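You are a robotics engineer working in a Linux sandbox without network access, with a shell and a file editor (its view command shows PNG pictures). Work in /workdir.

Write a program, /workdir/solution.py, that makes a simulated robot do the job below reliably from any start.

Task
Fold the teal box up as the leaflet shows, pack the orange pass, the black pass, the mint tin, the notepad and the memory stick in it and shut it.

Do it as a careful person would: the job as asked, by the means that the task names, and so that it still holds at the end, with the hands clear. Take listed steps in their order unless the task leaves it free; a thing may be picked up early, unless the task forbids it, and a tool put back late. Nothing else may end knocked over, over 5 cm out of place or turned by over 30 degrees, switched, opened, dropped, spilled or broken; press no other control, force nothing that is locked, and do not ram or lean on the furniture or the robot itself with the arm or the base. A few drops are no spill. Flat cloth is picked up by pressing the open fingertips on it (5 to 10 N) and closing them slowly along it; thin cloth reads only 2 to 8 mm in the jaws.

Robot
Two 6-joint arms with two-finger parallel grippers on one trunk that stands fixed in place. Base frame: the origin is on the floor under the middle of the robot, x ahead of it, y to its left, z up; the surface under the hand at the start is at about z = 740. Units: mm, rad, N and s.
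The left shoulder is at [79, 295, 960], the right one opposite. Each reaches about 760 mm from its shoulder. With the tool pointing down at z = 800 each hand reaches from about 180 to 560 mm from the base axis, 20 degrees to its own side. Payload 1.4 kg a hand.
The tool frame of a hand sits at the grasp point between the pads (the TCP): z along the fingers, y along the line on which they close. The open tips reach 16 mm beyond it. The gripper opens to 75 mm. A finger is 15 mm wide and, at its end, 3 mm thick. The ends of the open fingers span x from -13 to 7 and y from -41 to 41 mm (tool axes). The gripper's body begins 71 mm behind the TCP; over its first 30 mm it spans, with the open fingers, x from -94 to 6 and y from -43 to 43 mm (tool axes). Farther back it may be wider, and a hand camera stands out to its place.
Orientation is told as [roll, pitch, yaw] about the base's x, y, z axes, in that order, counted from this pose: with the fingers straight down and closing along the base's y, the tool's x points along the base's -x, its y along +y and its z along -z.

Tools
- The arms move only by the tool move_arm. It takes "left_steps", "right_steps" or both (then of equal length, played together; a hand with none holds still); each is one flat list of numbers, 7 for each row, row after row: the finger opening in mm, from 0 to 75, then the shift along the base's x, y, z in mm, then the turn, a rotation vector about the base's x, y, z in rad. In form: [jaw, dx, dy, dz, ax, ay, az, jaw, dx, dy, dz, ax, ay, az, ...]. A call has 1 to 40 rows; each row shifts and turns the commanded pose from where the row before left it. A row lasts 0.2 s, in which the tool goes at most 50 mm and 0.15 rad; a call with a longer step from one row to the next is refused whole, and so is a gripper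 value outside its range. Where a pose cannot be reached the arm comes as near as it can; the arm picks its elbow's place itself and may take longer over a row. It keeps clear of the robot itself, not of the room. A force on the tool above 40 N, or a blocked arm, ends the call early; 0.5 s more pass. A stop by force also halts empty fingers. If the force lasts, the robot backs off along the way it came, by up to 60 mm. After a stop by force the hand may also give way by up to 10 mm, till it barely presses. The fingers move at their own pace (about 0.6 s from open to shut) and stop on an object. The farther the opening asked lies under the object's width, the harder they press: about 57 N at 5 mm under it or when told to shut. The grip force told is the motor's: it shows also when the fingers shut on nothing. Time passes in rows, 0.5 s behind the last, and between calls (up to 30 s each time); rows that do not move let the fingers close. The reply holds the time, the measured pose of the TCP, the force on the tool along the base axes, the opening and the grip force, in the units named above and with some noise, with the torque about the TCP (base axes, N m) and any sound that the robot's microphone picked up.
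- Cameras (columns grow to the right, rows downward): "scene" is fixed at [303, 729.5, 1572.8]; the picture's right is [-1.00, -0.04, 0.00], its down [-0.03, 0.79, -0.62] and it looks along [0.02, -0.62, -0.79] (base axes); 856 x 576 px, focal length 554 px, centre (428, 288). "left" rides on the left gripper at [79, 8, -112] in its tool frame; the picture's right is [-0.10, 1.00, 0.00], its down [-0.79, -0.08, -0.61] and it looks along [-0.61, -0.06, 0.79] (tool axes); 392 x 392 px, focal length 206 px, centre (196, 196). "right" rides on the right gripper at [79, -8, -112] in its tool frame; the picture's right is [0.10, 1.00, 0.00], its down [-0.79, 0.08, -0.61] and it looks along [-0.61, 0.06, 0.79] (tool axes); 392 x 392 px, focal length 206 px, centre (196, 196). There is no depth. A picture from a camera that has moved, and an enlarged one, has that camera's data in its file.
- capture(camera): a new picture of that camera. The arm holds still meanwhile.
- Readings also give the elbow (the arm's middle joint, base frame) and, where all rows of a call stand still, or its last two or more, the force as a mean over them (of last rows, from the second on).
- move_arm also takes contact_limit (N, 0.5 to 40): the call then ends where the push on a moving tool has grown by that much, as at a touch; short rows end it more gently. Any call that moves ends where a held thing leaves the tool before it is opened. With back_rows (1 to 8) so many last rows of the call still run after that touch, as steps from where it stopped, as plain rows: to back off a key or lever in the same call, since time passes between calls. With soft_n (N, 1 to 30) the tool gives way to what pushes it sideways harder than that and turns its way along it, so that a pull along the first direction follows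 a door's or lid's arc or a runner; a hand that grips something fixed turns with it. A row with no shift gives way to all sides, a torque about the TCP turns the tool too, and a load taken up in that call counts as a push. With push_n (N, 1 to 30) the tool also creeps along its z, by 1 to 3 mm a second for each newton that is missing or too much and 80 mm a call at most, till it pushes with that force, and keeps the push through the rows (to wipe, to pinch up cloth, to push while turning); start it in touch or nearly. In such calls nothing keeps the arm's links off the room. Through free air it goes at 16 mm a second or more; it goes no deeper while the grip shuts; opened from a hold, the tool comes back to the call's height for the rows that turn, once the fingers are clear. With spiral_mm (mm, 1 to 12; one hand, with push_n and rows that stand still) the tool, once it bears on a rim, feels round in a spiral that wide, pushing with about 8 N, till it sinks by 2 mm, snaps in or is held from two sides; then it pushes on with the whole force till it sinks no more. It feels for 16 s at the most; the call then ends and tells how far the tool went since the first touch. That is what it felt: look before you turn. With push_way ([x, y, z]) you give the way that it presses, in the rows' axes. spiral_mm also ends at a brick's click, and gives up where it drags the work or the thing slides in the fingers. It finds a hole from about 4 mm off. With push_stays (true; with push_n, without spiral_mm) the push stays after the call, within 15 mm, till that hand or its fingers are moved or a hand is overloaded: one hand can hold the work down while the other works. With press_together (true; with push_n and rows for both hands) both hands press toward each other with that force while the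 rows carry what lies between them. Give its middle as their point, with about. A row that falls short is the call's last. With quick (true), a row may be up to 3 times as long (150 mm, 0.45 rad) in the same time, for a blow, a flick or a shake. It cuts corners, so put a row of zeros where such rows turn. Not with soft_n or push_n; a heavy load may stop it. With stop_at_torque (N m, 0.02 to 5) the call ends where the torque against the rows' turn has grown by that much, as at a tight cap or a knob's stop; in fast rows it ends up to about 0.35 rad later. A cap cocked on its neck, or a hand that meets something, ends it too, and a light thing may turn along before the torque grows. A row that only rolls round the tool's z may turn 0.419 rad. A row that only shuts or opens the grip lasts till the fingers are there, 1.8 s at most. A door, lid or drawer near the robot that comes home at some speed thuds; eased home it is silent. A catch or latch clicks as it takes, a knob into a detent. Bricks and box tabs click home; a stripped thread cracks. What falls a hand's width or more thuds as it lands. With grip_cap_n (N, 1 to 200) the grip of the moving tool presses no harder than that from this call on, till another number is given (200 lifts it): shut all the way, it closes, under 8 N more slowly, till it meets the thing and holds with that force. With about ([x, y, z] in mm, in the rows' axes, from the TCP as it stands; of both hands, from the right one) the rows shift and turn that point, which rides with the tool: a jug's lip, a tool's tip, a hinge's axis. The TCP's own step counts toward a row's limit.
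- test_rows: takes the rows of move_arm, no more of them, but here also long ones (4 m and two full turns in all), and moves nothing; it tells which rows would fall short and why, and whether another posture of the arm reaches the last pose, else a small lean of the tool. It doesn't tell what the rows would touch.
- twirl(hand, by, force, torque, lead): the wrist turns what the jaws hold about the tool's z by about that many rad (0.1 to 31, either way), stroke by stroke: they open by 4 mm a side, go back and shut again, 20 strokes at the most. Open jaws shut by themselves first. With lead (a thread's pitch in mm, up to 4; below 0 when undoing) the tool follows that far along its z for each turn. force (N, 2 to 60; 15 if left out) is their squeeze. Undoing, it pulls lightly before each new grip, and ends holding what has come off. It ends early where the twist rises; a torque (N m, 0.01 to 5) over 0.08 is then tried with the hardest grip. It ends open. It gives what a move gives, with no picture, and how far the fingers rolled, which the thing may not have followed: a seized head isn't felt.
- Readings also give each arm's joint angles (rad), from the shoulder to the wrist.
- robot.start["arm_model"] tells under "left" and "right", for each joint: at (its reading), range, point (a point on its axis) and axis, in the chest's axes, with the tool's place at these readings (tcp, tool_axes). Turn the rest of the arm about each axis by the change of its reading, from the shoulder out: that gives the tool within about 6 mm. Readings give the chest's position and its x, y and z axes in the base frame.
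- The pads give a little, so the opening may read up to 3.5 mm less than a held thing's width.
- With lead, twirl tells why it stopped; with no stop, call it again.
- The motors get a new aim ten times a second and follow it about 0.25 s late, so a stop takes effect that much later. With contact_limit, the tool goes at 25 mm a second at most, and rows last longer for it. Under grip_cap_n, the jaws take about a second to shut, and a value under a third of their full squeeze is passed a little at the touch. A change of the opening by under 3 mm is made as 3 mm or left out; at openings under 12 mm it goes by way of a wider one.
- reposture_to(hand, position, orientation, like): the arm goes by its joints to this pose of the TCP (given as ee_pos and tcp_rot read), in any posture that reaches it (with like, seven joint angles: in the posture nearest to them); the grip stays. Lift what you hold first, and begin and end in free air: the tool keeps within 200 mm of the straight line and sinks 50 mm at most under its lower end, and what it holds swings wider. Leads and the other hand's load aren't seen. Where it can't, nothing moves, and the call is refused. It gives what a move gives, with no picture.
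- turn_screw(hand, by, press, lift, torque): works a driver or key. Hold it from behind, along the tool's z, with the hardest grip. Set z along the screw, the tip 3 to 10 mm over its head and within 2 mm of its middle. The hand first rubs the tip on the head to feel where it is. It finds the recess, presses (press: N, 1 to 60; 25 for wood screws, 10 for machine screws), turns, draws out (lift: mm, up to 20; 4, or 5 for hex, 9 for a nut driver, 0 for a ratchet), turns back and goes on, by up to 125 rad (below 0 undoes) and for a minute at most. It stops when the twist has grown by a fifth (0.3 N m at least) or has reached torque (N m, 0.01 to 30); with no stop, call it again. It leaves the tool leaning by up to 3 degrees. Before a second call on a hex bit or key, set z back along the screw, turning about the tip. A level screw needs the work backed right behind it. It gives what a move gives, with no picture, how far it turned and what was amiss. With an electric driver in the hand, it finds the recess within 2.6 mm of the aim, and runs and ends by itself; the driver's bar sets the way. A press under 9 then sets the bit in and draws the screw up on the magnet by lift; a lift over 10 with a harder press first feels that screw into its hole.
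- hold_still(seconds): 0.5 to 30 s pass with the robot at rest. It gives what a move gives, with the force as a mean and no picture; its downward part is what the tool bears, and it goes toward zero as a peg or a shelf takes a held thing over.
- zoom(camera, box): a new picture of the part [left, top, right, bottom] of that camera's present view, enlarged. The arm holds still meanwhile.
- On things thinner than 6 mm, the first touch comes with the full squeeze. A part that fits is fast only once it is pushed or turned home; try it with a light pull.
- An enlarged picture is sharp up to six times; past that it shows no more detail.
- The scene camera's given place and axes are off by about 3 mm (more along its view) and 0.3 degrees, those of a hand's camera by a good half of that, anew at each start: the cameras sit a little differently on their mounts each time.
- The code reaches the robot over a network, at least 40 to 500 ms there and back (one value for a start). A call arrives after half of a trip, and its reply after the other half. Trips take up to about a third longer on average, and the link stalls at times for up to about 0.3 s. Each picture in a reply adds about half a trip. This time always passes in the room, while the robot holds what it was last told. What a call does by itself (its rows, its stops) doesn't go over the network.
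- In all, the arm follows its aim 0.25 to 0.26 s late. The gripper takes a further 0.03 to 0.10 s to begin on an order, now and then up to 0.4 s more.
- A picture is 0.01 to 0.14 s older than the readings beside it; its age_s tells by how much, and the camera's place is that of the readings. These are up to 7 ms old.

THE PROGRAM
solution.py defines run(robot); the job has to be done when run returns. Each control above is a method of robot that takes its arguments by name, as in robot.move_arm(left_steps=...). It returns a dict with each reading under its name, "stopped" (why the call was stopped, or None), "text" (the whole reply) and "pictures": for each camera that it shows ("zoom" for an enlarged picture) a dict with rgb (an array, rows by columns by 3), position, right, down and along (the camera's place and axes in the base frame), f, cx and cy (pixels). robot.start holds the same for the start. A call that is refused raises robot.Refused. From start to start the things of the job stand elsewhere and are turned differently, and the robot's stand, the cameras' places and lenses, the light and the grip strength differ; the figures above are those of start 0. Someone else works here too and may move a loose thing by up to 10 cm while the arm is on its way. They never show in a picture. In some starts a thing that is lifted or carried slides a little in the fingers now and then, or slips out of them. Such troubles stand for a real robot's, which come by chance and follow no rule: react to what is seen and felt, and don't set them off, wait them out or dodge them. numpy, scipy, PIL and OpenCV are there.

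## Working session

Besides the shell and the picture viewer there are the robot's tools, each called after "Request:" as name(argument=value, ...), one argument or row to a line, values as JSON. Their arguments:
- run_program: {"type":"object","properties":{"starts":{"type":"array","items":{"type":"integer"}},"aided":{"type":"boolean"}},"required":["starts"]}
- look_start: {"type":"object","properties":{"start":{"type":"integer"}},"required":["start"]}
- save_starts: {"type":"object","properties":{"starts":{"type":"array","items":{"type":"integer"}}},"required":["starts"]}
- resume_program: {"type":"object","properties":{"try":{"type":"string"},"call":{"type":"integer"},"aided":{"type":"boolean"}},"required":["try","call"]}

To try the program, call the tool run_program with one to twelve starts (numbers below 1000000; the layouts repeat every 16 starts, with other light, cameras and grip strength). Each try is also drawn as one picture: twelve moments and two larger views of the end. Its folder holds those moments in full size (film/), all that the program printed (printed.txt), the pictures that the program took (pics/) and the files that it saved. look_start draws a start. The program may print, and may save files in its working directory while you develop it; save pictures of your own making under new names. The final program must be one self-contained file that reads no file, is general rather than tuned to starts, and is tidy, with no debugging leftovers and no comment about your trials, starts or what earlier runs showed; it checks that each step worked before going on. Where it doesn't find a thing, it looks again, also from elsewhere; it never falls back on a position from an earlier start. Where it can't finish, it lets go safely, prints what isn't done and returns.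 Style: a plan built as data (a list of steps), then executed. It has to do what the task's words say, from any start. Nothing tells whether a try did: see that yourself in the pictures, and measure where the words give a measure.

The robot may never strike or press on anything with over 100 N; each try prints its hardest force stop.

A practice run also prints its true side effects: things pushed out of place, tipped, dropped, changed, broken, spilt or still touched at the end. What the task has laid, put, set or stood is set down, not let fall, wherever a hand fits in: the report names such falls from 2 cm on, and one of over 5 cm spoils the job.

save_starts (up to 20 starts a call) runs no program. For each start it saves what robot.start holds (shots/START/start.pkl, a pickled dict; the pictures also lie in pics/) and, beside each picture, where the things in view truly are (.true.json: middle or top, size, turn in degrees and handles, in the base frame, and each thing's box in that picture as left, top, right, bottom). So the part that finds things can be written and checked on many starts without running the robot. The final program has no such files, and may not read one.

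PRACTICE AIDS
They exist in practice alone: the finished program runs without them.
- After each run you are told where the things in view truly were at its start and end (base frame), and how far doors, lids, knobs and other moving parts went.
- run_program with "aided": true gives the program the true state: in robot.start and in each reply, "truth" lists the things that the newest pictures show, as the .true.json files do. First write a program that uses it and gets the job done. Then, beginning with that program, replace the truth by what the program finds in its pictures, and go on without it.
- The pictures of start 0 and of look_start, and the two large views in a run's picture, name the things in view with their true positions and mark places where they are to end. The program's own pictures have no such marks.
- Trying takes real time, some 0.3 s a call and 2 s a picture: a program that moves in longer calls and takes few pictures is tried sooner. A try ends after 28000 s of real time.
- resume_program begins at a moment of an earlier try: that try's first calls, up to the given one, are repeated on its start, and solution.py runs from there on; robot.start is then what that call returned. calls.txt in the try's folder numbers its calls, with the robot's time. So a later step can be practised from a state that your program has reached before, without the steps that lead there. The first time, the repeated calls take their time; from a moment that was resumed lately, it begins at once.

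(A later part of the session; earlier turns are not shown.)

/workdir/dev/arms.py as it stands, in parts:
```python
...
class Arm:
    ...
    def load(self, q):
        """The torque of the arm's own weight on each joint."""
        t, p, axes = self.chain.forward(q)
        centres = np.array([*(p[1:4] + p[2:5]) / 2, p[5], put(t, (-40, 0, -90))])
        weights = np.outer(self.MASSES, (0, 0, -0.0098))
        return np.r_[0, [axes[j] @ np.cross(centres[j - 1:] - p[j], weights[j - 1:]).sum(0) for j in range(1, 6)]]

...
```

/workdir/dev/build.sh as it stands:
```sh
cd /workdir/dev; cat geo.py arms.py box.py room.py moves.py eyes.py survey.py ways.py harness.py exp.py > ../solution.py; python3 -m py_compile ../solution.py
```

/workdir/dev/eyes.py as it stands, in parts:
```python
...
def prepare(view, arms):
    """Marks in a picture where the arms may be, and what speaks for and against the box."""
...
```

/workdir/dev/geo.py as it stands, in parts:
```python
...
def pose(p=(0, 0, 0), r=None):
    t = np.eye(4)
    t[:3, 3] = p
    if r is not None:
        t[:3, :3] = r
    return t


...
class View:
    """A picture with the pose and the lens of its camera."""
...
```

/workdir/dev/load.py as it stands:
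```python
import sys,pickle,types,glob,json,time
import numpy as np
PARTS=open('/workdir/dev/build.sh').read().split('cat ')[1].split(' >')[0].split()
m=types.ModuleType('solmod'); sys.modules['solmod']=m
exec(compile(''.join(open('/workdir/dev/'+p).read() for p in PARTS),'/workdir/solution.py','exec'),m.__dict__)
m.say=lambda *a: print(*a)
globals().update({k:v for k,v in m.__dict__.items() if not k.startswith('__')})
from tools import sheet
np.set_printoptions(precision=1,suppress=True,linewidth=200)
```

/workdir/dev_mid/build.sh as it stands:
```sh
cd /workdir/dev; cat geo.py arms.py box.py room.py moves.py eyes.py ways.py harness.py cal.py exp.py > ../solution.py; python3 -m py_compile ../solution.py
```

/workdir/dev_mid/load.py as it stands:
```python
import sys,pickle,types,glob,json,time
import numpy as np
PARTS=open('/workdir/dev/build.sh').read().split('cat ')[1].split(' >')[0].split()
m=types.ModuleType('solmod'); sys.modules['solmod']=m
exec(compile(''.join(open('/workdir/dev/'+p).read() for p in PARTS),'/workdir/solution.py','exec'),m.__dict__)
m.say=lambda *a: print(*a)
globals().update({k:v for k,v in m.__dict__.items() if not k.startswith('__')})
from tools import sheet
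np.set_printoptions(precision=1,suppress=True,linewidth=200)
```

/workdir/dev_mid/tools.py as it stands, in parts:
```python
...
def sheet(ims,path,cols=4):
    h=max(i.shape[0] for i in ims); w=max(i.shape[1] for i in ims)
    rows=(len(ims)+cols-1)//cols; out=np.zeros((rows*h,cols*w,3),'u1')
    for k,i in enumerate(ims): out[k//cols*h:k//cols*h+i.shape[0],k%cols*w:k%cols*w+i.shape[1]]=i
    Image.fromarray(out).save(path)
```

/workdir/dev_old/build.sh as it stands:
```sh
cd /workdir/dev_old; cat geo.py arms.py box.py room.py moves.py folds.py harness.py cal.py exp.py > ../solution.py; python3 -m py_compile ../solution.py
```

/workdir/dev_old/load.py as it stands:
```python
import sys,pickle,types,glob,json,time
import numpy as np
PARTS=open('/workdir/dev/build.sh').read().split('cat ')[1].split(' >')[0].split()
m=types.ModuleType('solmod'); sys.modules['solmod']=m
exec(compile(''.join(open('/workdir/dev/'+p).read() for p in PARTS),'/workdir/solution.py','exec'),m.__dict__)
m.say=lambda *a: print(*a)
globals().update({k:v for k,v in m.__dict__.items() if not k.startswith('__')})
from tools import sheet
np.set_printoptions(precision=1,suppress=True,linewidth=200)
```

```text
truly, at the start (base frame, mm): teal box middle [522.0, -85.0, 741.0], turned 32.0 degrees; orange pass middle [418.0, -334.0, 748.0], turned 51.0 degrees; teal box inside top [521.0, -84.0, 743.0], turned 32.0 degrees; black pass middle [631.0, -383.0, 748.0], turned 0.0 degrees; mint tin middle [536.0, 287.0, 749.0], turned -44.0 degrees; notepad middle [651.0, 494.0, 749.0], turned -43.0 degrees; memory stick middle [446.0, 491.0, 749.0], turned 15.0 degrees; teal box left back ear middle [347.0, -55.0, 741.0], turned to 0.0 degrees (shut 90.0, open 0.0); teal box left side middle [408.0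, -155.0, 741.0], turned to 0.0 degrees (shut 90.0, open 0.0); teal box left lid wing middle [294.0, 51.0, 741.0], turned to 0.0 degrees (shut 90.0, open 0.0); teal box left front ear middle [470.0, -255.0, 741.0], turned to -0.0 degrees (shut 90.0, open 0.0); teal box back wall middle [460.0, 16.0, 741.0], turned to -0.0 degrees (shut 90.0, open 0.0); teal box lid middle [401.0, 112.0, 741.0], turned to -0.0 degrees (shut 90.0, open 0.0); teal box front wall middle [584.0, -186.0, 741.0], turned to -0.0 degrees (shut 90.0, open 0.0); teal box wall top middle [599.0, -211.0, 741.0], turned to -0.0 degrees (shut 90.0, open 0.0); teal box inner wall middle [615.0, -236.0, 741.0], turned to -0.0 degrees (shut 90.0, open 0.0)
truly, at the end (base frame, mm): teal box middle [522.0, -85.0, 741.0], turned 32.0 degrees; orange pass middle [418.0, -334.0, 748.0], turned 51.0 degrees; teal box inside top [521.0, -84.0, 743.0], turned 32.0 degrees; black pass middle [631.0, -383.0, 748.0], turned 0.0 degrees; mint tin middle [536.0, 287.0, 749.0], turned -44.0 degrees; notepad middle [651.0, 494.0, 749.0], turned -43.0 degrees; memory stick middle [446.0, 491.0, 749.0], turned 15.0 degrees; teal box inner wall middle [615.0, -236.0, 741.0], turned to -0.0 degrees (shut 90.0, open 0.0); teal box wall top middle [599.0, -211.0, 741.0], turned to -0.0 degrees (shut 90.0, open 0.0); teal box left front ear middle [470.0, -255.0, 741.0], turned to -0.0 degrees (shut 90.0, open 0.0); teal box front wall middle [584.0, -186.0, 741.0], turned to -0.0 degrees (shut 90.0, open 0.0); teal box right front ear middle [697.0, -115.0, 741.0], turned to -0.0 degrees (shut 90.0, open 0.0); teal box lid flap middle [344.0, 204.0, 741.0], turned to 0.0 degrees (shut 90.0, open 0.0); teal box left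 side middle [408.0, -155.0, 741.0], turned to 0.0 degrees (shut 90.0, open 0.0); teal box right lid wing middle [503.0, 179.0, 741.0], turned to 0.0 degrees (shut 90.0, open 0.0); teal box right side middle [635.0, -15.0, 741.0], turned to 0.0 degrees (shut 90.0, open 0.0)
truly, parts that move: teal box left back ear turns from 90 (shut) to 0 (open) degrees: 0 at the start, 0 to 0 on the way, 0 at the end; teal box left side turns from 90 (shut) to 0 (open) degrees: 0 at the start, 0 to 0 on the way, 0 at the end; teal box left lid wing turns from 90 (shut) to 0 (open) degrees: 0 at the start, 0 to 0 on the way, 0 at the end; teal box left front ear turns from 90 (shut) to 0 (open) degrees: -0 at the start, -0 to -0 on the way, -0 at the end; teal box back wall turns from 90 (shut) to 0 (open) degrees: -0 at the start, -0 to -0 on the way, -0 at the end; teal box lid turns from 90 (shut) to 0 (open) degrees: -0 at the start, -0 to -0 on the way, -0 at the end; teal box front wall turns from 90 (shut) to 0 (open) degrees: -0 at the start, -0 to -0 on the way, -0 at the end; teal box wall top turns from 90 (shut) to 0 (open) degrees: -0 at the start, -0 to -0 on the way, -0 at the end

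start 5: the program ran to its end; ended at 98 s after 62 calls; force stops 0; side effects: none; picture: runs/073_start5/film.png
truly, at the start (base frame, mm): teal box middle [357.0, -60.0, 741.0], turned 4.0 degrees; orange pass middle [246.0, -398.0, 748.0], turned 159.0 degrees; teal box inside top [357.0, -59.0, 743.0], turned 4.0 degrees; black pass middle [498.0, -349.0, 748.0], turned 16.0 degrees; mint tin middle [267.0, 475.0, 749.0], turned -72.0 degrees; notepad middle [470.0, 320.0, 749.0], turned 128.0 degrees; memory stick middle [345.0, 509.0, 749.0], turned 81.0 degrees; teal box lid flap middle [336.0, 279.0, 741.0], turned to 0.0 degrees (shut 90.0, open 0.0); teal box lid middle [343.0, 170.0, 741.0], turned to 0.0 degrees (shut 90.0, open 0.0); teal box left lid wing middle [220.0, 166.0, 741.0], turned to 0.0 degrees (shut 90.0, open 0.0); teal box right lid wing middle [465.0, 182.0, 741.0], turned to 0.0 degrees (shut 90.0, open 0.0); teal box inner wall middle [369.0, -238.0, 741.0], turned to -0.0 degrees (shut 90.0, open 0.0); teal box back wall middle [350.0, 58.0, 741.0], turned to -0.0 degrees (shut 90.0, open 0.0); teal box wall top middle [367.0, -208.0, 741.0], turned to -0.0 degrees (shut 90.0, open 0.0); teal box left back ear middle [217.0, 48.0, 741.0], turned to 0.0 degrees (shut 90.0, open 0.0); teal box right back ear middle [483.0, 65.0, 741.0], turned to 0.0 degrees (shut 90.0, open 0.0)
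truly, at the end (base frame, mm): teal box middle [357.0, -60.0, 741.0], turned 4.0 degrees; orange pass middle [246.0, -398.0, 748.0], turned 159.0 degrees; teal box inside top [357.0, -59.0, 743.0], turned 4.0 degrees; black pass middle [498.0, -349.0, 748.0], turned 16.0 degrees; mint tin middle [267.0, 475.0, 749.0], turned -72.0 degrees; notepad middle [470.0, 320.0, 749.0], turned 128.0 degrees; memory stick middle [345.0, 509.0, 749.0], turned 81.0 degrees; teal box inner wall middle [369.0, -238.0, 741.0], turned to -0.0 degrees (shut 90.0, open 0.0); teal box right front ear middle [498.0, -169.0, 741.0], turned to -0.0 degrees (shut 90.0, open 0.0); teal box wall top middle [367.0, -208.0, 741.0], turned to -0.0 degrees (shut 90.0, open 0.0); teal box front wall middle [365.0, -178.0, 741.0], turned to -0.0 degrees (shut 90.0, open 0.0); teal box lid flap middle [336.0, 279.0, 741.0], turned to 0.0 degrees (shut 90.0, open 0.0); teal box right side middle [490.0, -52.0, 741.0], turned to 0.0 degrees (shut 90.0, open 0.0); teal box left front ear middle [232.0, -186.0, 741.0], turned to -0.0 degrees (shut 90.0, open 0.0); teal box lid middle [343.0, 170.0, 741.0], turned to 0.0 degrees (shut 90.0, open 0.0); teal box right lid wing middle [465.0, 182.0, 741.0], turned to 0.0 degrees (shut 90.0, open 0.0)
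truly, parts that move: teal box lid flap turns from 90 (shut) to 0 (open) degrees: 0 at the start, 0 to 0 on the way, 0 at the end; teal box lid turns from 90 (shut) to 0 (open) degrees: 0 at the start, 0 to 0 on the way, 0 at the end; teal box left lid wing turns from 90 (shut) to 0 (open) degrees: 0 at the start, 0 to 0 on the way, 0 at the end; teal box right lid wing turns from 90 (shut) to 0 (open) degrees: 0 at the start, 0 to 0 on the way, 0 at the end; teal box inner wall turns from 90 (shut) to 0 (open) degrees: -0 at the start, -0 to -0 on the way, -0 at the end; teal box back wall turns from 90 (shut) to 0 (open) degrees: -0 at the start, -0 to -0 on the way, -0 at the end; teal box wall top turns from 90 (shut) to 0 (open) degrees: -0 at the start, -0 to -0 on the way, -0 at the end; teal box left back ear turns from 90 (shut) to 0 (open) degrees: 0 at the start, 0 to 0 on the way, 0 at the end

start 6: the program ran to its end; ended at 86 s after 62 calls; force stops 0; side effects: none; picture: runs/073_start6/film.png
truly, at the start (base frame, mm): teal box middle [509.0, 59.0, 741.0], turned 13.0 degrees; orange pass middle [446.0, -266.0, 748.0], turned 48.0 degrees; teal box inside top [508.0, 60.0, 743.0], turned 13.0 degrees; black pass middle [682.0, -235.0, 748.0], turned -95.0 degrees; mint tin middle [541.0, 587.0, 749.0], turned -12.0 degrees; notepad middle [449.0, 536.0, 749.0], turned -7.0 degrees; memory stick middle [704.0, 374.0, 749.0], turned 113.0 degrees; teal box left lid wing middle [336.0, 259.0, 741.0], turned to 0.0 degrees (shut 90.0, open 0.0); teal box left back ear middle [352.0, 143.0, 741.0], turned to 0.0 degrees (shut 90.0, open 0.0); teal box lid middle [456.0, 284.0, 741.0], turned to 0.0 degrees (shut 90.0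, open 0.0); green lanyard head middle [450.0, -689.0, 795.0], turned -90.0 degrees; teal box lid flap middle [431.0, 389.0, 741.0], turned to 0.0 degrees (shut 90.0, open 0.0); teal box back wall middle [482.0, 174.0, 741.0], turned to -0.0 degrees (shut 90.0, open 0.0); teal box left side middle [379.0, 28.0, 741.0], turned to 0.0 degrees (shut 90.0, open 0.0); teal box right lid wing middle [575.0, 315.0, 741.0], turned to 0.0 degrees (shut 90.0, open 0.0); long lanyard rest middle [441.0, -765.0, 765.0], turned -90.0 degrees
truly, at the end (base frame, mm): teal box middle [509.0, 59.0, 741.0], turned 13.0 degrees; orange pass middle [446.0, -266.0, 748.0], turned 48.0 degrees; teal box inside top [508.0, 60.0, 743.0], turned 13.0 degrees; black pass middle [682.0, -235.0, 748.0], turned -95.0 degrees; mint tin middle [541.0, 587.0, 749.0], turned -12.0 degrees; notepad middle [449.0, 536.0, 749.0], turned -7.0 degrees; memory stick middle [704.0, 374.0, 749.0], turned 113.0 degrees; teal box right lid wing middle [575.0, 315.0, 741.0], turned to 0.0 degrees (shut 90.0, open 0.0); teal box inner wall middle [549.0, -114.0, 741.0], turned to -0.0 degrees (shut 90.0, open 0.0); teal box right back ear middle [611.0, 203.0, 741.0], turned to 0.0 degrees (shut 90.0, open 0.0); teal box wall top middle [542.0, -86.0, 741.0], turned to -0.0 degrees (shut 90.0, open 0.0); teal box front wall middle [535.0, -57.0, 741.0], turned to -0.0 degrees (shut 90.0, open 0.0); teal box lid middle [456.0, 284.0, 741.0], turned to 0.0 degrees (shut 90.0, open 0.0); teal box lid flap middle [431.0, 389.0, 741.0], turned to 0.0 degrees (shut 90.0, open 0.0); teal box right front ear middle [665.0, -26.0, 741.0], turned to -0.0 degrees (shut 90.0, open 0.0); teal box back wall middle [482.0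, 174.0, 741.0], turned to -0.0 degrees (shut 90.0, open 0.0)
truly, parts that move: teal box left lid wing turns from 90 (shut) to 0 (open) degrees: 0 at the start, 0 to 0 on the way, 0 at the end; teal box left back ear turns from 90 (shut) to 0 (open) degrees: 0 at the start, 0 to 0 on the way, 0 at the end; teal box lid turns from 90 (shut) to 0 (open) degrees: 0 at the start, 0 to 0 on the way, 0 at the end; teal box lid flap turns from 90 (shut) to 0 (open) degrees: 0 at the start, 0 to 0 on the way, 0 at the end; teal box back wall turns from 90 (shut) to 0 (open) degrees: -0 at the start, -0 to -0 on the way, -0 at the end; teal box left side turns from 90 (shut) to 0 (open) degrees: 0 at the start, 0 to 0 on the way, 0 at the end; teal box right lid wing turns from 90 (shut) to 0 (open) degrees: 0 at the start, 0 to 0 on the way, 0 at the end; teal box left front ear turns from 90 (shut) to 0 (open) degrees: -0 at the start, -0 to -0 on the way, -0 at the end

start 7: the program ran to its end; ended at 72 s after 62 calls; force stops 0; side effects: none; picture: runs/073_start7/film.png
truly, at the start (base frame, mm): teal box middle [475.0, -81.0, 741.0], turned -1.0 degrees; orange pass middle [337.0, -441.0, 748.0], turned 43.0 degrees; teal box inside top [475.0, -80.0, 743.0], turned -1.0 degrees; black pass middle [495.0, -419.0, 748.0], turned 125.0 degrees; mint tin middle [306.0, 386.0, 749.0], turned -19.0 degrees; notepad middle [485.0, 536.0, 749.0], turned 55.0 degrees; memory stick middle [650.0, 455.0, 749.0], turned 15.0 degrees; teal box left front ear middle [340.0, -196.0, 741.0], turned to -0.0 degrees (shut 90.0, open 0.0); teal box inner wall middle [472.0, -259.0, 741.0], turned to -0.0 degrees (shut 90.0, open 0.0); green lanyard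 head middle [350.0, -739.0, 795.0], turned -90.0 degrees; teal box wall top middle [472.0, -229.0, 741.0], turned to -0.0 degrees (shut 90.0, open 0.0); teal box front wall middle [473.0, -200.0, 741.0], turned to -0.0 degrees (shut 90.0, open 0.0); teal box lid flap middle [482.0, 258.0, 741.0], turned to 0.0 degrees (shut 90.0, open 0.0); teal box left side middle [342.0, -79.0, 741.0], turned to 0.0 degrees (shut 90.0, open 0.0)
truly, at the end (base frame, mm): teal box middle [475.0, -81.0, 741.0], turned -1.0 degrees; orange pass middle [337.0, -441.0, 748.0], turned 43.0 degrees; teal box inside top [475.0, -80.0, 743.0], turned -1.0 degrees; black pass middle [495.0, -419.0, 748.0], turned 125.0 degrees; mint tin middle [306.0, 386.0, 749.0], turned -19.0 degrees; notepad middle [485.0, 536.0, 749.0], turned 55.0 degrees; memory stick middle [650.0, 455.0, 749.0], turned 15.0 degrees; teal box inner wall middle [472.0, -259.0, 741.0], turned to -0.0 degrees (shut 90.0, open 0.0); teal box wall top middle [472.0, -229.0, 741.0], turned to -0.0 degrees (shut 90.0, open 0.0); teal box lid flap middle [482.0, 258.0, 741.0], turned to 0.0 degrees (shut 90.0, open 0.0); teal box front wall middle [473.0, -200.0, 741.0], turned to -0.0 degrees (shut 90.0, open 0.0); teal box right front ear middle [606.0, -201.0, 741.0], turned to -0.0 degrees (shut 90.0, open 0.0); teal box left front ear middle [340.0, -196.0, 741.0], turned to -0.0 degrees (shut 90.0, open 0.0); teal box right lid wing middle [602.0, 151.0, 741.0], turned to 0.0 degrees (shut 90.0, open 0.0); teal box lid middle [480.0, 150.0, 741.0], turned to 0.0 degrees (shut 90.0, open 0.0); teal box right side middle [608.0, -84.0, 741.0], turned to 0.0 degrees (shut 90.0, open 0.0)
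truly, parts that move: teal box left front ear turns from 90 (shut) to 0 (open) degrees: -0 at the start, -0 to -0 on the way, -0 at the end; teal box inner wall turns from 90 (shut) to 0 (open) degrees: -0 at the start, -0 to -0 on the way, -0 at the end; teal box wall top turns from 90 (shut) to 0 (open) degrees: -0 at the start, -0 to -0 on the way, -0 at the end; teal box front wall turns from 90 (shut) to 0 (open) degrees: -0 at the start, -0 to -0 on the way, -0 at the end; teal box lid flap turns from 90 (shut) to 0 (open) degrees: 0 at the start, 0 to 0 on the way, 0 at the end; teal box left side turns from 90 (shut) to 0 (open) degrees: 0 at the start, 0 to 0 on the way, 0 at the end; teal box left lid wing turns from 90 (shut) to 0 (open) degrees: 0 at the start, 0 to 0 on the way, 0 at the end; teal box back wall turns from 90 (shut) to 0 (open) degrees: -0 at the start, -0 to -0 on the way, -0 at the end

start 9: the program ran to its end; ended at 74 s after 62 calls; force stops 0; side effects: none; picture: runs/073_start9/film.png
truly, at the start (base frame, mm): teal box middle [445.0, -4.0, 741.0], turned -12.0 degrees; orange pass middle [350.0, -358.0, 748.0], turned -114.0 degrees; teal box inside top [445.0, -2.0, 743.0], turned -12.0 degrees; black pass middle [497.0, -427.0, 748.0], turned 24.0 degrees; mint tin middle [320.0, 384.0, 749.0], turned 46.0 degrees; notepad middle [396.0, 506.0, 749.0], turned 95.0 degrees; memory stick middle [506.0, 429.0, 749.0], turned 133.0 degrees; teal box left lid wing middle [373.0, 251.0, 741.0], turned to 0.0 degrees (shut 90.0, open 0.0); teal box left back ear middle [338.0, 138.0, 741.0], turned to 0.0 degrees (shut 90.0, open 0.0); teal box left front ear middle [290.0, -92.0, 741.0], turned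 to -0.0 degrees (shut 90.0, open 0.0); teal box left side middle [314.0, 23.0, 741.0], turned to 0.0 degrees (shut 90.0, open 0.0); teal box lid middle [492.0, 222.0, 741.0], turned to 0.0 degrees (shut 90.0, open 0.0); teal box back wall middle [469.0, 112.0, 741.0], turned to -0.0 degrees (shut 90.0, open 0.0); teal box front wall middle [420.0, -120.0, 741.0], turned to -0.0 degrees (shut 90.0, open 0.0); teal box wall top middle [414.0, -149.0, 741.0], turned to -0.0 degrees (shut 90.0, open 0.0); teal box inner wall middle [408.0, -178.0, 741.0], turned to -0.0 degrees (shut 90.0, open 0.0)
truly, at the end (base frame, mm): teal box middle [445.0, -4.0, 741.0], turned -12.0 degrees; orange pass middle [350.0, -358.0, 748.0], turned -114.0 degrees; teal box inside top [445.0, -2.0, 743.0], turned -12.0 degrees; black pass middle [497.0, -427.0, 748.0], turned 24.0 degrees; mint tin middle [320.0, 384.0, 749.0], turned 46.0 degrees; notepad middle [396.0, 506.0, 749.0], turned 95.0 degrees; memory stick middle [506.0, 429.0, 749.0], turned 133.0 degrees; teal box lid flap middle [514.0, 328.0, 741.0], turned to 0.0 degrees (shut 90.0, open 0.0); teal box lid middle [492.0, 222.0, 741.0], turned to 0.0 degrees (shut 90.0, open 0.0); teal box left lid wing middle [373.0, 251.0, 741.0], turned to 0.0 degrees (shut 90.0, open 0.0); teal box right lid wing middle [613.0, 200.0, 741.0], turned to 0.0 degrees (shut 90.0, open 0.0); teal box inner wall middle [408.0, -178.0, 741.0], turned to -0.0 degrees (shut 90.0, open 0.0); teal box wall top middle [414.0, -149.0, 741.0], turned to -0.0 degrees (shut 90.0, open 0.0); teal box right front ear middle [551.0, -146.0, 741.0], turned to -0.0 degrees (shut 90.0, open 0.0); teal box front wall middle [420.0, -120.0, 741.0], turned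 to -0.0 degrees (shut 90.0, open 0.0); teal box back wall middle [469.0, 112.0, 741.0], turned to -0.0 degrees (shut 90.0, open 0.0)
truly, parts that move: teal box left lid wing turns from 90 (shut) to 0 (open) degrees: 0 at the start, 0 to 0 on the way, 0 at the end; teal box left back ear turns from 90 (shut) to 0 (open) degrees: 0 at the start, 0 to 0 on the way, 0 at the end; teal box left front ear turns from 90 (shut) to 0 (open) degrees: -0 at the start, -0 to -0 on the way, -0 at the end; teal box left side turns from 90 (shut) to 0 (open) degrees: 0 at the start, 0 to 0 on the way, 0 at the end; teal box lid turns from 90 (shut) to 0 (open) degrees: 0 at the start, 0 to 0 on the way, 0 at the end; teal box back wall turns from 90 (shut) to 0 (open) degrees: -0 at the start, -0 to -0 on the way, -0 at the end; teal box front wall turns from 90 (shut) to 0 (open) degrees: -0 at the start, -0 to -0 on the way, -0 at the end; teal box wall top turns from 90 (shut) to 0 (open) degrees: -0 at the start, -0 to -0 on the way, -0 at the end

start 10: the program ran to its end; ended at 74 s after 62 calls; force stops 0; side effects: none; picture: runs/073_start10/film.png
truly, at the start (base frame, mm): teal box middle [425.0, 141.0, 741.0], turned 143.0 degrees; orange pass middle [414.0, -241.0, 748.0], turned -172.0 degrees; black pass middle [616.0, -221.0, 748.0], turned -101.0 degrees; mint tin middle [332.0, 510.0, 749.0], turned -69.0 degrees; notepad middle [540.0, 431.0, 749.0], turned -12.0 degrees; memory stick middle [427.0, 521.0, 749.0], turned 106.0 degrees; teal box lid middle [285.0, -43.0, 741.0], turned to -0.0 degrees (shut 90.0, open 0.0); teal box right side middle [319.0, 222.0, 741.0], turned to 0.0 degrees (shut 90.0, open 0.0); teal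 box back wall middle [354.0, 47.0, 741.0], turned to -0.0 degrees (shut 90.0, open 0.0); teal box right lid wing middle [185.0, 29.0, 741.0], turned to 0.0 degrees (shut 90.0, open 0.0); teal box right front ear middle [391.0, 315.0, 741.0], turned to 0.0 degrees (shut 90.0, open 0.0); teal box right back ear middle [248.0, 128.0, 741.0], turned to 0.0 degrees (shut 90.0, open 0.0); teal box lid flap middle [219.0, -129.0, 741.0], turned to 0.0 degrees (shut 90.0, open 0.0); teal box left lid wing middle [381.0, -120.0, 741.0], turned to 0.0 degrees (shut 90.0, open 0.0); teal box left back ear middle [460.0, -33.0, 741.0], turned to 0.0 degrees (shut 90.0, open 0.0); teal box front wall middle [497.0, 235.0, 741.0], turned to -0.0 degrees (shut 90.0, open 0.0)
truly, at the end (base frame, mm): teal box middle [425.0, 141.0, 741.0], turned 143.0 degrees; orange pass middle [414.0, -241.0, 748.0], turned -172.0 degrees; teal box inside top [424.0, 139.0, 743.0], turned 143.0 degrees; black pass middle [616.0, -221.0, 748.0], turned -101.0 degrees; mint tin middle [332.0, 510.0, 749.0], turned -69.0 degrees; notepad middle [540.0, 431.0, 749.0], turned -12.0 degrees; memory stick middle [427.0, 521.0, 749.0], turned 106.0 degrees; teal box right front ear middle [391.0, 315.0, 741.0], turned to 0.0 degrees (shut 90.0, open 0.0); teal box left lid wing middle [381.0, -120.0, 741.0], turned to 0.0 degrees (shut 90.0, open 0.0); teal box left back ear middle [460.0, -33.0, 741.0], turned to 0.0 degrees (shut 90.0, open 0.0); teal box inner wall middle [533.0, 282.0, 741.0], turned to -0.0 degrees (shut 90.0, open 0.0); teal box wall top middle [515.0, 259.0, 741.0], turned to -0.0 degrees (shut 90.0, open 0.0); teal box left side middle [531.0, 60.0, 741.0], turned to 0.0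 degrees (shut 90.0, open 0.0); teal box front wall middle [497.0, 235.0, 741.0], turned to -0.0 degrees (shut 90.0, open 0.0); teal box right side middle [319.0, 222.0, 741.0], turned to 0.0 degrees (shut 90.0, open 0.0); teal box lid middle [285.0, -43.0, 741.0], turned to -0.0 degrees (shut 90.0, open 0.0)
truly, parts that move: teal box lid turns from 90 (shut) to 0 (open) degrees: -0 at the start, -0 to -0 on the way, -0 at the end; teal box right side turns from 90 (shut) to 0 (open) degrees: 0 at the start, 0 to 0 on the way, 0 at the end; teal box back wall turns from 90 (shut) to 0 (open) degrees: -0 at the start, -0 to -0 on the way, -0 at the end; teal box right lid wing turns from 90 (shut) to 0 (open) degrees: 0 at the start, 0 to 0 on the way, 0 at the end; teal box right front ear turns from 90 (shut) to 0 (open) degrees: 0 at the start, 0 to 0 on the way, 0 at the end; teal box right back ear turns from 90 (shut) to 0 (open) degrees: 0 at the start, 0 to 0 on the way, 0 at the end; teal box lid flap turns from 90 (shut) to 0 (open) degrees: 0 at the start, 0 to 0 on the way, 0 at the end; teal box left lid wing turns from 90 (shut) to 0 (open) degrees: 0 at the start, 0 to 0 on the way, 0 at the end

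start 11: the program ran to its end; ended at 89 s after 62 calls; force stops 0; side effects: none; picture: runs/073_start11/film.png
truly, at the start (base frame, mm): teal box middle [326.0, -21.0, 741.0], turned 3.0 degrees; orange pass middle [248.0, -390.0, 748.0], turned -22.0 degrees; teal box inside top [326.0, -19.0, 743.0], turned 3.0 degrees; black pass middle [375.0, -315.0, 748.0], turned -23.0 degrees; mint tin middle [506.0, 480.0, 749.0], turned 124.0 degrees; notepad middle [488.0, 349.0, 749.0], turned 118.0 degrees; memory stick middle [324.0, 481.0, 749.0], turned 124.0 degrees; teal box lid middle [316.0, 210.0, 741.0], turned to 0.0 degrees (shut 90.0, open 0.0); teal box lid flap middle [311.0, 319.0, 741.0], turned to 0.0 degrees (shut 90.0, open 0.0); teal box right lid wing middle [438.0, 219.0, 741.0], turned to 0.0 degrees (shut 90.0, open 0.0); teal box back wall middle [321.0, 98.0, 741.0], turned to -0.0 degrees (shut 90.0, open 0.0); teal box left side middle [193.0, -26.0, 741.0], turned to 0.0 degrees (shut 90.0, open 0.0); teal box left lid wing middle [193.0, 209.0, 741.0], turned to 0.0 degrees (shut 90.0, open 0.0); teal box front wall middle [331.0, -139.0, 741.0], turned to -0.0 degrees (shut 90.0, open 0.0); teal box left front ear middle [198.0, -144.0, 741.0], turned to -0.0 degrees (shut 90.0, open 0.0); teal box wall top middle [332.0, -169.0, 741.0], turned to -0.0 degrees (shut 90.0, open 0.0)
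truly, at the end (base frame, mm): teal box middle [326.0, -21.0, 741.0], turned 3.0 degrees; orange pass middle [248.0, -390.0, 748.0], turned -22.0 degrees; teal box inside top [326.0, -19.0, 743.0], turned 3.0 degrees; black pass middle [375.0, -315.0, 748.0], turned -23.0 degrees; mint tin middle [506.0, 480.0, 749.0], turned 124.0 degrees; notepad middle [488.0, 349.0, 749.0], turned 118.0 degrees; memory stick middle [324.0, 481.0, 749.0], turned 124.0 degrees; teal box inner wall middle [334.0, -198.0, 741.0], turned to -0.0 degrees (shut 90.0, open 0.0); teal box wall top middle [332.0, -169.0, 741.0], turned to -0.0 degrees (shut 90.0, open 0.0); teal box lid flap middle [311.0, 319.0, 741.0], turned to 0.0 degrees (shut 90.0, open 0.0); teal box front wall middle [331.0, -139.0, 741.0], turned to -0.0 degrees (shut 90.0, open 0.0); teal box right front ear middle [464.0, -132.0, 741.0], turned to -0.0 degrees (shut 90.0, open 0.0); teal box left front ear middle [198.0, -144.0, 741.0], turned to -0.0 degrees (shut 90.0, open 0.0); teal box lid middle [316.0, 210.0, 741.0], turned to 0.0 degrees (shut 90.0, open 0.0); teal box right lid wing middle [438.0, 219.0, 741.0], turned to 0.0 degrees (shut 90.0, open 0.0); teal box left lid wing middle [193.0, 209.0, 741.0], turned to 0.0 degrees (shut 90.0, open 0.0)
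truly, parts that move: teal box lid turns from 90 (shut) to 0 (open) degrees: 0 at the start, 0 to 0 on the way, 0 at the end; teal box lid flap turns from 90 (shut) to 0 (open) degrees: 0 at the start, 0 to 0 on the way, 0 at the end; teal box right lid wing turns from 90 (shut) to 0 (open) degrees: 0 at the start, 0 to 0 on the way, 0 at the end; teal box back wall turns from 90 (shut) to 0 (open) degrees: -0 at the start, -0 to -0 on the way, -0 at the end; teal box left side turns from 90 (shut) to 0 (open) degrees: 0 at the start, 0 to 0 on the way, 0 at the end; teal box left lid wing turns from 90 (shut) to 0 (open) degrees: 0 at the start, 0 to 0 on the way, 0 at the end; teal box front wall turns from 90 (shut) to 0 (open) degrees: -0 at the start, -0 to -0 on the way, -0 at the end; teal box left front ear turns from 90 (shut) to 0 (open) degrees: -0 at the start, -0 to -0 on the way, -0 at the end

start 13: the program ran to its end; ended at 75 s after 62 calls; force stops 0; side effects: none; picture: runs/073_start13/film.png
truly, at the start (base frame, mm): teal box middle [382.0, -137.0, 741.0], turned 31.0 degrees; orange pass middle [371.0, -456.0, 748.0], turned -34.0 degrees; teal box inside top [381.0, -136.0, 743.0], turned 31.0 degrees; black pass middle [572.0, -341.0, 748.0], turned 129.0 degrees; mint tin middle [492.0, 338.0, 749.0], turned -11.0 degrees; notepad middle [458.0, 226.0, 749.0], turned -91.0 degrees; memory stick middle [537.0, 448.0, 749.0], turned -5.0 degrees; teal box right lid wing middle [368.0, 128.0, 741.0], turned to 0.0 degrees (shut 90.0, open 0.0); teal box left side middle [268.0, -205.0, 741.0], turned to 0.0 degrees (shut 90.0, open 0.0); teal box lid middle [264.0, 62.0, 741.0], turned to -0.0 degrees (shut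 90.0, open 0.0); teal box lid flap middle [208.0, 155.0, 741.0], turned to 0.0 degrees (shut 90.0, open 0.0); teal box left back ear middle [208.0, -104.0, 741.0], turned to 0.0 degrees (shut 90.0, open 0.0); teal box back wall middle [322.0, -35.0, 741.0], turned to -0.0 degrees (shut 90.0, open 0.0); teal box left front ear middle [328.0, -306.0, 741.0], turned to -0.0 degrees (shut 90.0, open 0.0); teal box right back ear middle [436.0, 32.0, 741.0], turned to 0.0 degrees (shut 90.0, open 0.0); teal box front wall middle [443.0, -239.0, 741.0], turned to -0.0 degrees (shut 90.0, open 0.0)
truly, at the end (base frame, mm): teal box middle [382.0, -137.0, 741.0], turned 31.0 degrees; orange pass middle [371.0, -456.0, 748.0], turned -34.0 degrees; teal box inside top [381.0, -136.0, 743.0], turned 31.0 degrees; black pass middle [572.0, -341.0, 748.0], turned 129.0 degrees; mint tin middle [492.0, 338.0, 749.0], turned -11.0 degrees; notepad middle [458.0, 226.0, 749.0], turned -91.0 degrees; memory stick middle [537.0, 448.0, 749.0], turned -5.0 degrees; teal box inner wall middle [473.0, -289.0, 741.0], turned to -0.0 degrees (shut 90.0, open 0.0); teal box wall top middle [458.0, -264.0, 741.0], turned to -0.0 degrees (shut 90.0, open 0.0); teal box front wall middle [443.0, -239.0, 741.0], turned to -0.0 degrees (shut 90.0, open 0.0); teal box right front ear middle [557.0, -170.0, 741.0], turned to -0.0 degrees (shut 90.0, open 0.0); teal box left front ear middle [328.0, -306.0, 741.0], turned to -0.0 degrees (shut 90.0, open 0.0); teal box right side middle [497.0, -69.0, 741.0], turned to 0.0 degrees (shut 90.0, open 0.0); teal box left side middle [268.0, -205.0, 741.0], turned to 0.0 degrees (shut 90.0, open 0.0); welcome box leaflet middle [675.0, 116.0, 873.0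], turned -87.0 degrees; teal box right lid wing middle [368.0, 128.0, 741.0], turned to 0.0 degrees (shut 90.0, open 0.0)
truly, parts that move: teal box right lid wing turns from 90 (shut) to 0 (open) degrees: 0 at the start, 0 to 0 on the way, 0 at the end; teal box left side turns from 90 (shut) to 0 (open) degrees: 0 at the start, 0 to 0 on the way, 0 at the end; teal box lid turns from 90 (shut) to 0 (open) degrees: -0 at the start, -0 to -0 on the way, -0 at the end; teal box lid flap turns from 90 (shut) to 0 (open) degrees: 0 at the start, 0 to 0 on the way, 0 at the end; teal box left back ear turns from 90 (shut) to 0 (open) degrees: 0 at the start, 0 to 0 on the way, 0 at the end; teal box back wall turns from 90 (shut) to 0 (open) degrees: -0 at the start, -0 to -0 on the way, -0 at the end; teal box left front ear turns from 90 (shut) to 0 (open) degrees: -0 at the start, -0 to -0 on the way, -0 at the end; teal box right back ear turns from 90 (shut) to 0 (open) degrees: 0 at the start, 0 to 0 on the way, 0 at the end

start 14: the program ran to its end; ended at 100 s after 62 calls; force stops 0; side effects: none; picture: runs/073_start14/film.png
truly, at the start (base frame, mm): teal box middle [454.0, 42.0, 741.0], turned -10.0 degrees; orange pass middle [347.0, -234.0, 748.0], turned 11.0 degrees; teal box inside top [454.0, 44.0, 743.0], turned -10.0 degrees; black pass middle [705.0, -250.0, 748.0], turned 34.0 degrees; mint tin middle [535.0, 450.0, 749.0], turned -5.0 degrees; notepad middle [545.0, 578.0, 749.0], turned 167.0 degrees; memory stick middle [340.0, 483.0, 749.0], turned -162.0 degrees; teal box left front ear middle [303.0, -51.0, 741.0], turned to -0.0 degrees (shut 90.0, open 0.0); teal box left lid wing middle [374.0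, 295.0, 741.0], turned to 0.0 degrees (shut 90.0, open 0.0); teal box left back ear middle [343.0, 181.0, 741.0], turned to 0.0 degrees (shut 90.0, open 0.0); teal box left side middle [323.0, 65.0, 741.0], turned to 0.0 degrees (shut 90.0, open 0.0); teal box lid middle [494.0, 270.0, 741.0], turned to 0.0 degrees (shut 90.0, open 0.0); teal box back wall middle [474.0, 159.0, 741.0], turned to -0.0 degrees (shut 90.0, open 0.0); teal box front wall middle [434.0, -74.0, 741.0], turned to -0.0 degrees (shut 90.0, open 0.0); teal box wall top middle [428.0, -104.0, 741.0], turned to -0.0 degrees (shut 90.0, open 0.0); teal box inner wall middle [423.0, -133.0, 741.0], turned to -0.0 degrees (shut 90.0, open 0.0)
truly, at the end (base frame, mm): teal box middle [454.0, 42.0, 741.0], turned -10.0 degrees; orange pass middle [347.0, -234.0, 748.0], turned 11.0 degrees; teal box inside top [454.0, 44.0, 743.0], turned -10.0 degrees; black pass middle [705.0, -250.0, 748.0], turned 34.0 degrees; mint tin middle [535.0, 450.0, 749.0], turned -5.0 degrees; notepad middle [545.0, 578.0, 749.0], turned 167.0 degrees; memory stick middle [340.0, 483.0, 749.0], turned -162.0 degrees; teal box lid flap middle [513.0, 377.0, 741.0], turned to 0.0 degrees (shut 90.0, open 0.0); teal box left lid wing middle [374.0, 295.0, 741.0], turned to 0.0 degrees (shut 90.0, open 0.0); teal box right front ear middle [565.0, -96.0, 741.0], turned to -0.0 degrees (shut 90.0, open 0.0); teal box lid middle [494.0, 270.0, 741.0], turned to 0.0 degrees (shut 90.0, open 0.0); teal box inner wall middle [423.0, -133.0, 741.0], turned to -0.0 degrees (shut 90.0, open 0.0); teal box wall top middle [428.0, -104.0, 741.0], turned to -0.0 degrees (shut 90.0, open 0.0); teal box front wall middle [434.0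, -74.0, 741.0], turned to -0.0 degrees (shut 90.0, open 0.0); teal box right side middle [585.0, 19.0, 741.0], turned to 0.0 degrees (shut 90.0, open 0.0); teal box left back ear middle [343.0, 181.0, 741.0], turned to 0.0 degrees (shut 90.0, open 0.0)
truly, parts that move: teal box left front ear turns from 90 (shut) to 0 (open) degrees: -0 at the start, -0 to -0 on the way, -0 at the end; teal box left lid wing turns from 90 (shut) to 0 (open) degrees: 0 at the start, 0 to 0 on the way, 0 at the end; teal box left back ear turns from 90 (shut) to 0 (open) degrees: 0 at the start, 0 to 0 on the way, 0 at the end; teal box left side turns from 90 (shut) to 0 (open) degrees: 0 at the start, 0 to 0 on the way, 0 at the end; teal box lid turns from 90 (shut) to 0 (open) degrees: 0 at the start, 0 to 0 on the way, 0 at the end; teal box back wall turns from 90 (shut) to 0 (open) degrees: -0 at the start, -0 to -0 on the way, -0 at the end; teal box front wall turns from 90 (shut) to 0 (open) degrees: -0 at the start, -0 to -0 on the way, -0 at the end; teal box wall top turns from 90 (shut) to 0 (open) degrees: -0 at the start, -0 to -0 on the way, -0 at the end
```

```bash
cd /workdir/dev; for n in 1 2 3 4 5 6 7 9 10 11 13 14; do echo "$n $(grep blank ../runs/073_start$n/log.txt | sed 's/.*\] \[/[/') $(grep -E 'left|right' ../runs/073_start$n/log.txt | sed -E 's/^\[[0-9]+\] //; s/\] \[[0-9, ]+\] /] /; s/ \[[-0-9. ]+\]$//' | tr '\n' ' ' | cut -c1-200) $(grep END ../runs/073_start$n/log.txt|cut -c10-17)"; done; grep leaf ../runs/073_start1/log.txt | cut -c1-300
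cat >> load.py <<'E'
def views(run):
    V=pickle.load(open(glob.glob(f'/workdir/runs/{run}')[0]+'/views.pkl','rb'))
    return V
def rgb(v): return cv2.imdecode(v['picture']['rgb'],1)
def mkview(v):
    w=View(v['picture']|{'rgb':rgb(v)}); w.pose=v['pose']; prepare(w,v['arms'])
    if v['camera']=='scene': w.pivot,w.spread=w.pose[:3,3].copy(),np.repeat((.5,.0008),3)
    else: w.pivot,w.spread=v['tips'][v['camera']],np.repeat((1.8,.007),3)
    return w
E
cat > t.py <<'E'
from load import *
ims=[]
for n in (1,7,14):
    V=views(f'073_start{n}')
    ims+=[cv2.resize(rgb(V[k]),(230,230),interpolation=cv2.INTER_AREA) for k in (11,24)]+[cv2.resize(rgb(v)[55:185,131:261],(230,230),interpolation=cv2.INTER_CUBIC) for v in V[-5:]]
sheet(ims,'/tmp/a.png',7)
E
python t.py
```

```text
1 [ 0.1 -0.   0.1] left [3 2 3 2 2 2 2 3 3] -1.1 right [2 3 2 1 2 4 3 2 3] -0.7  cpu 7 cl
2 [-6.2  3.5  0.1] left [4 3 3 2 2 3 3 3 3] -1.0 right [2 3 2 2 2 2 2 3 3] -0.8  cpu 6 cl
3 [0.7 4.1 0.1] left [7 5 3 4 4 2 2 3 3] -0.7 STOP None ["right row 1 (row 1: the arm would meet the robot's body; short by 11.0 mm and 0.035 rad)"] STOP None ["right row 1 (row 1: the arm would meet the robot's body cpu 7 cl
4 [-3.3 12.  -0.1] left [ 3  3  4  4  4 11  5  3  4] -0.6 left [3 3 4 4 3 3 3 4] -0.5 right [3 3 3 3 5 4 2 4 2] -0.7  cpu 7 cl
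5 [0.4 2.9 0.1] left [2 3 3 3 3 3 2 2 1] -0.8 right [2 2 3 3 2 2 2 2 1] -0.4  cpu 7 cl
6 [ 1.7  0.7 -0.2] left [2 4 3 4 2 3 3 3 1] -0.3 right [3 3 2 2 4 3 3 3 3] -0.9  cpu 6 cl
7 [-2.7 -3.3 -0.1] left [ 6  4  5 12  4  3  3  4  4] -0.9 left [5 6 4 5 3 3 4 3] -0.9 right [2 2 3 4 3 3 2 2 2] -0.6  cpu 7 cl
9 [10.7 -0.1  0.3] left [5 2 3 4 3 8 2 2 3] -1.1 right [8 3 6 9 3 2 3 4 3] -0.4 right [6 5 4 3 2 2 5 3] -0.5  cpu 8 cl
10 [3.5 1.3 0. ] left [4 5 3 5 3 5 4 7 4] -0.9 right [6 3 4 3 2 3 5 4 5] -1.0  cpu 7 cl
11 [ 1.2 11.   0.1] left [2 3 2 3 3 2 2 4 4] -0.7 right [3 2 2 5 4 3 2 2 3] -1.6  cpu 7 cl
13 [-4.1  1.3 -0. ] left [ 3  3  4 18  3  6  3  3  3] -0.6 left [3 3 3 3 6 4 3 3] -0.6 right [2 2 3 2 2 3 3 2 2] -1.3  cpu 7 cl
14 [-2.5 12.3  0.3] left [2 3 4 4 3 2 2 2 3] -0.9 right [3 2 3 3 2 3 4 5 3] -1.9  cpu 7 cl
```

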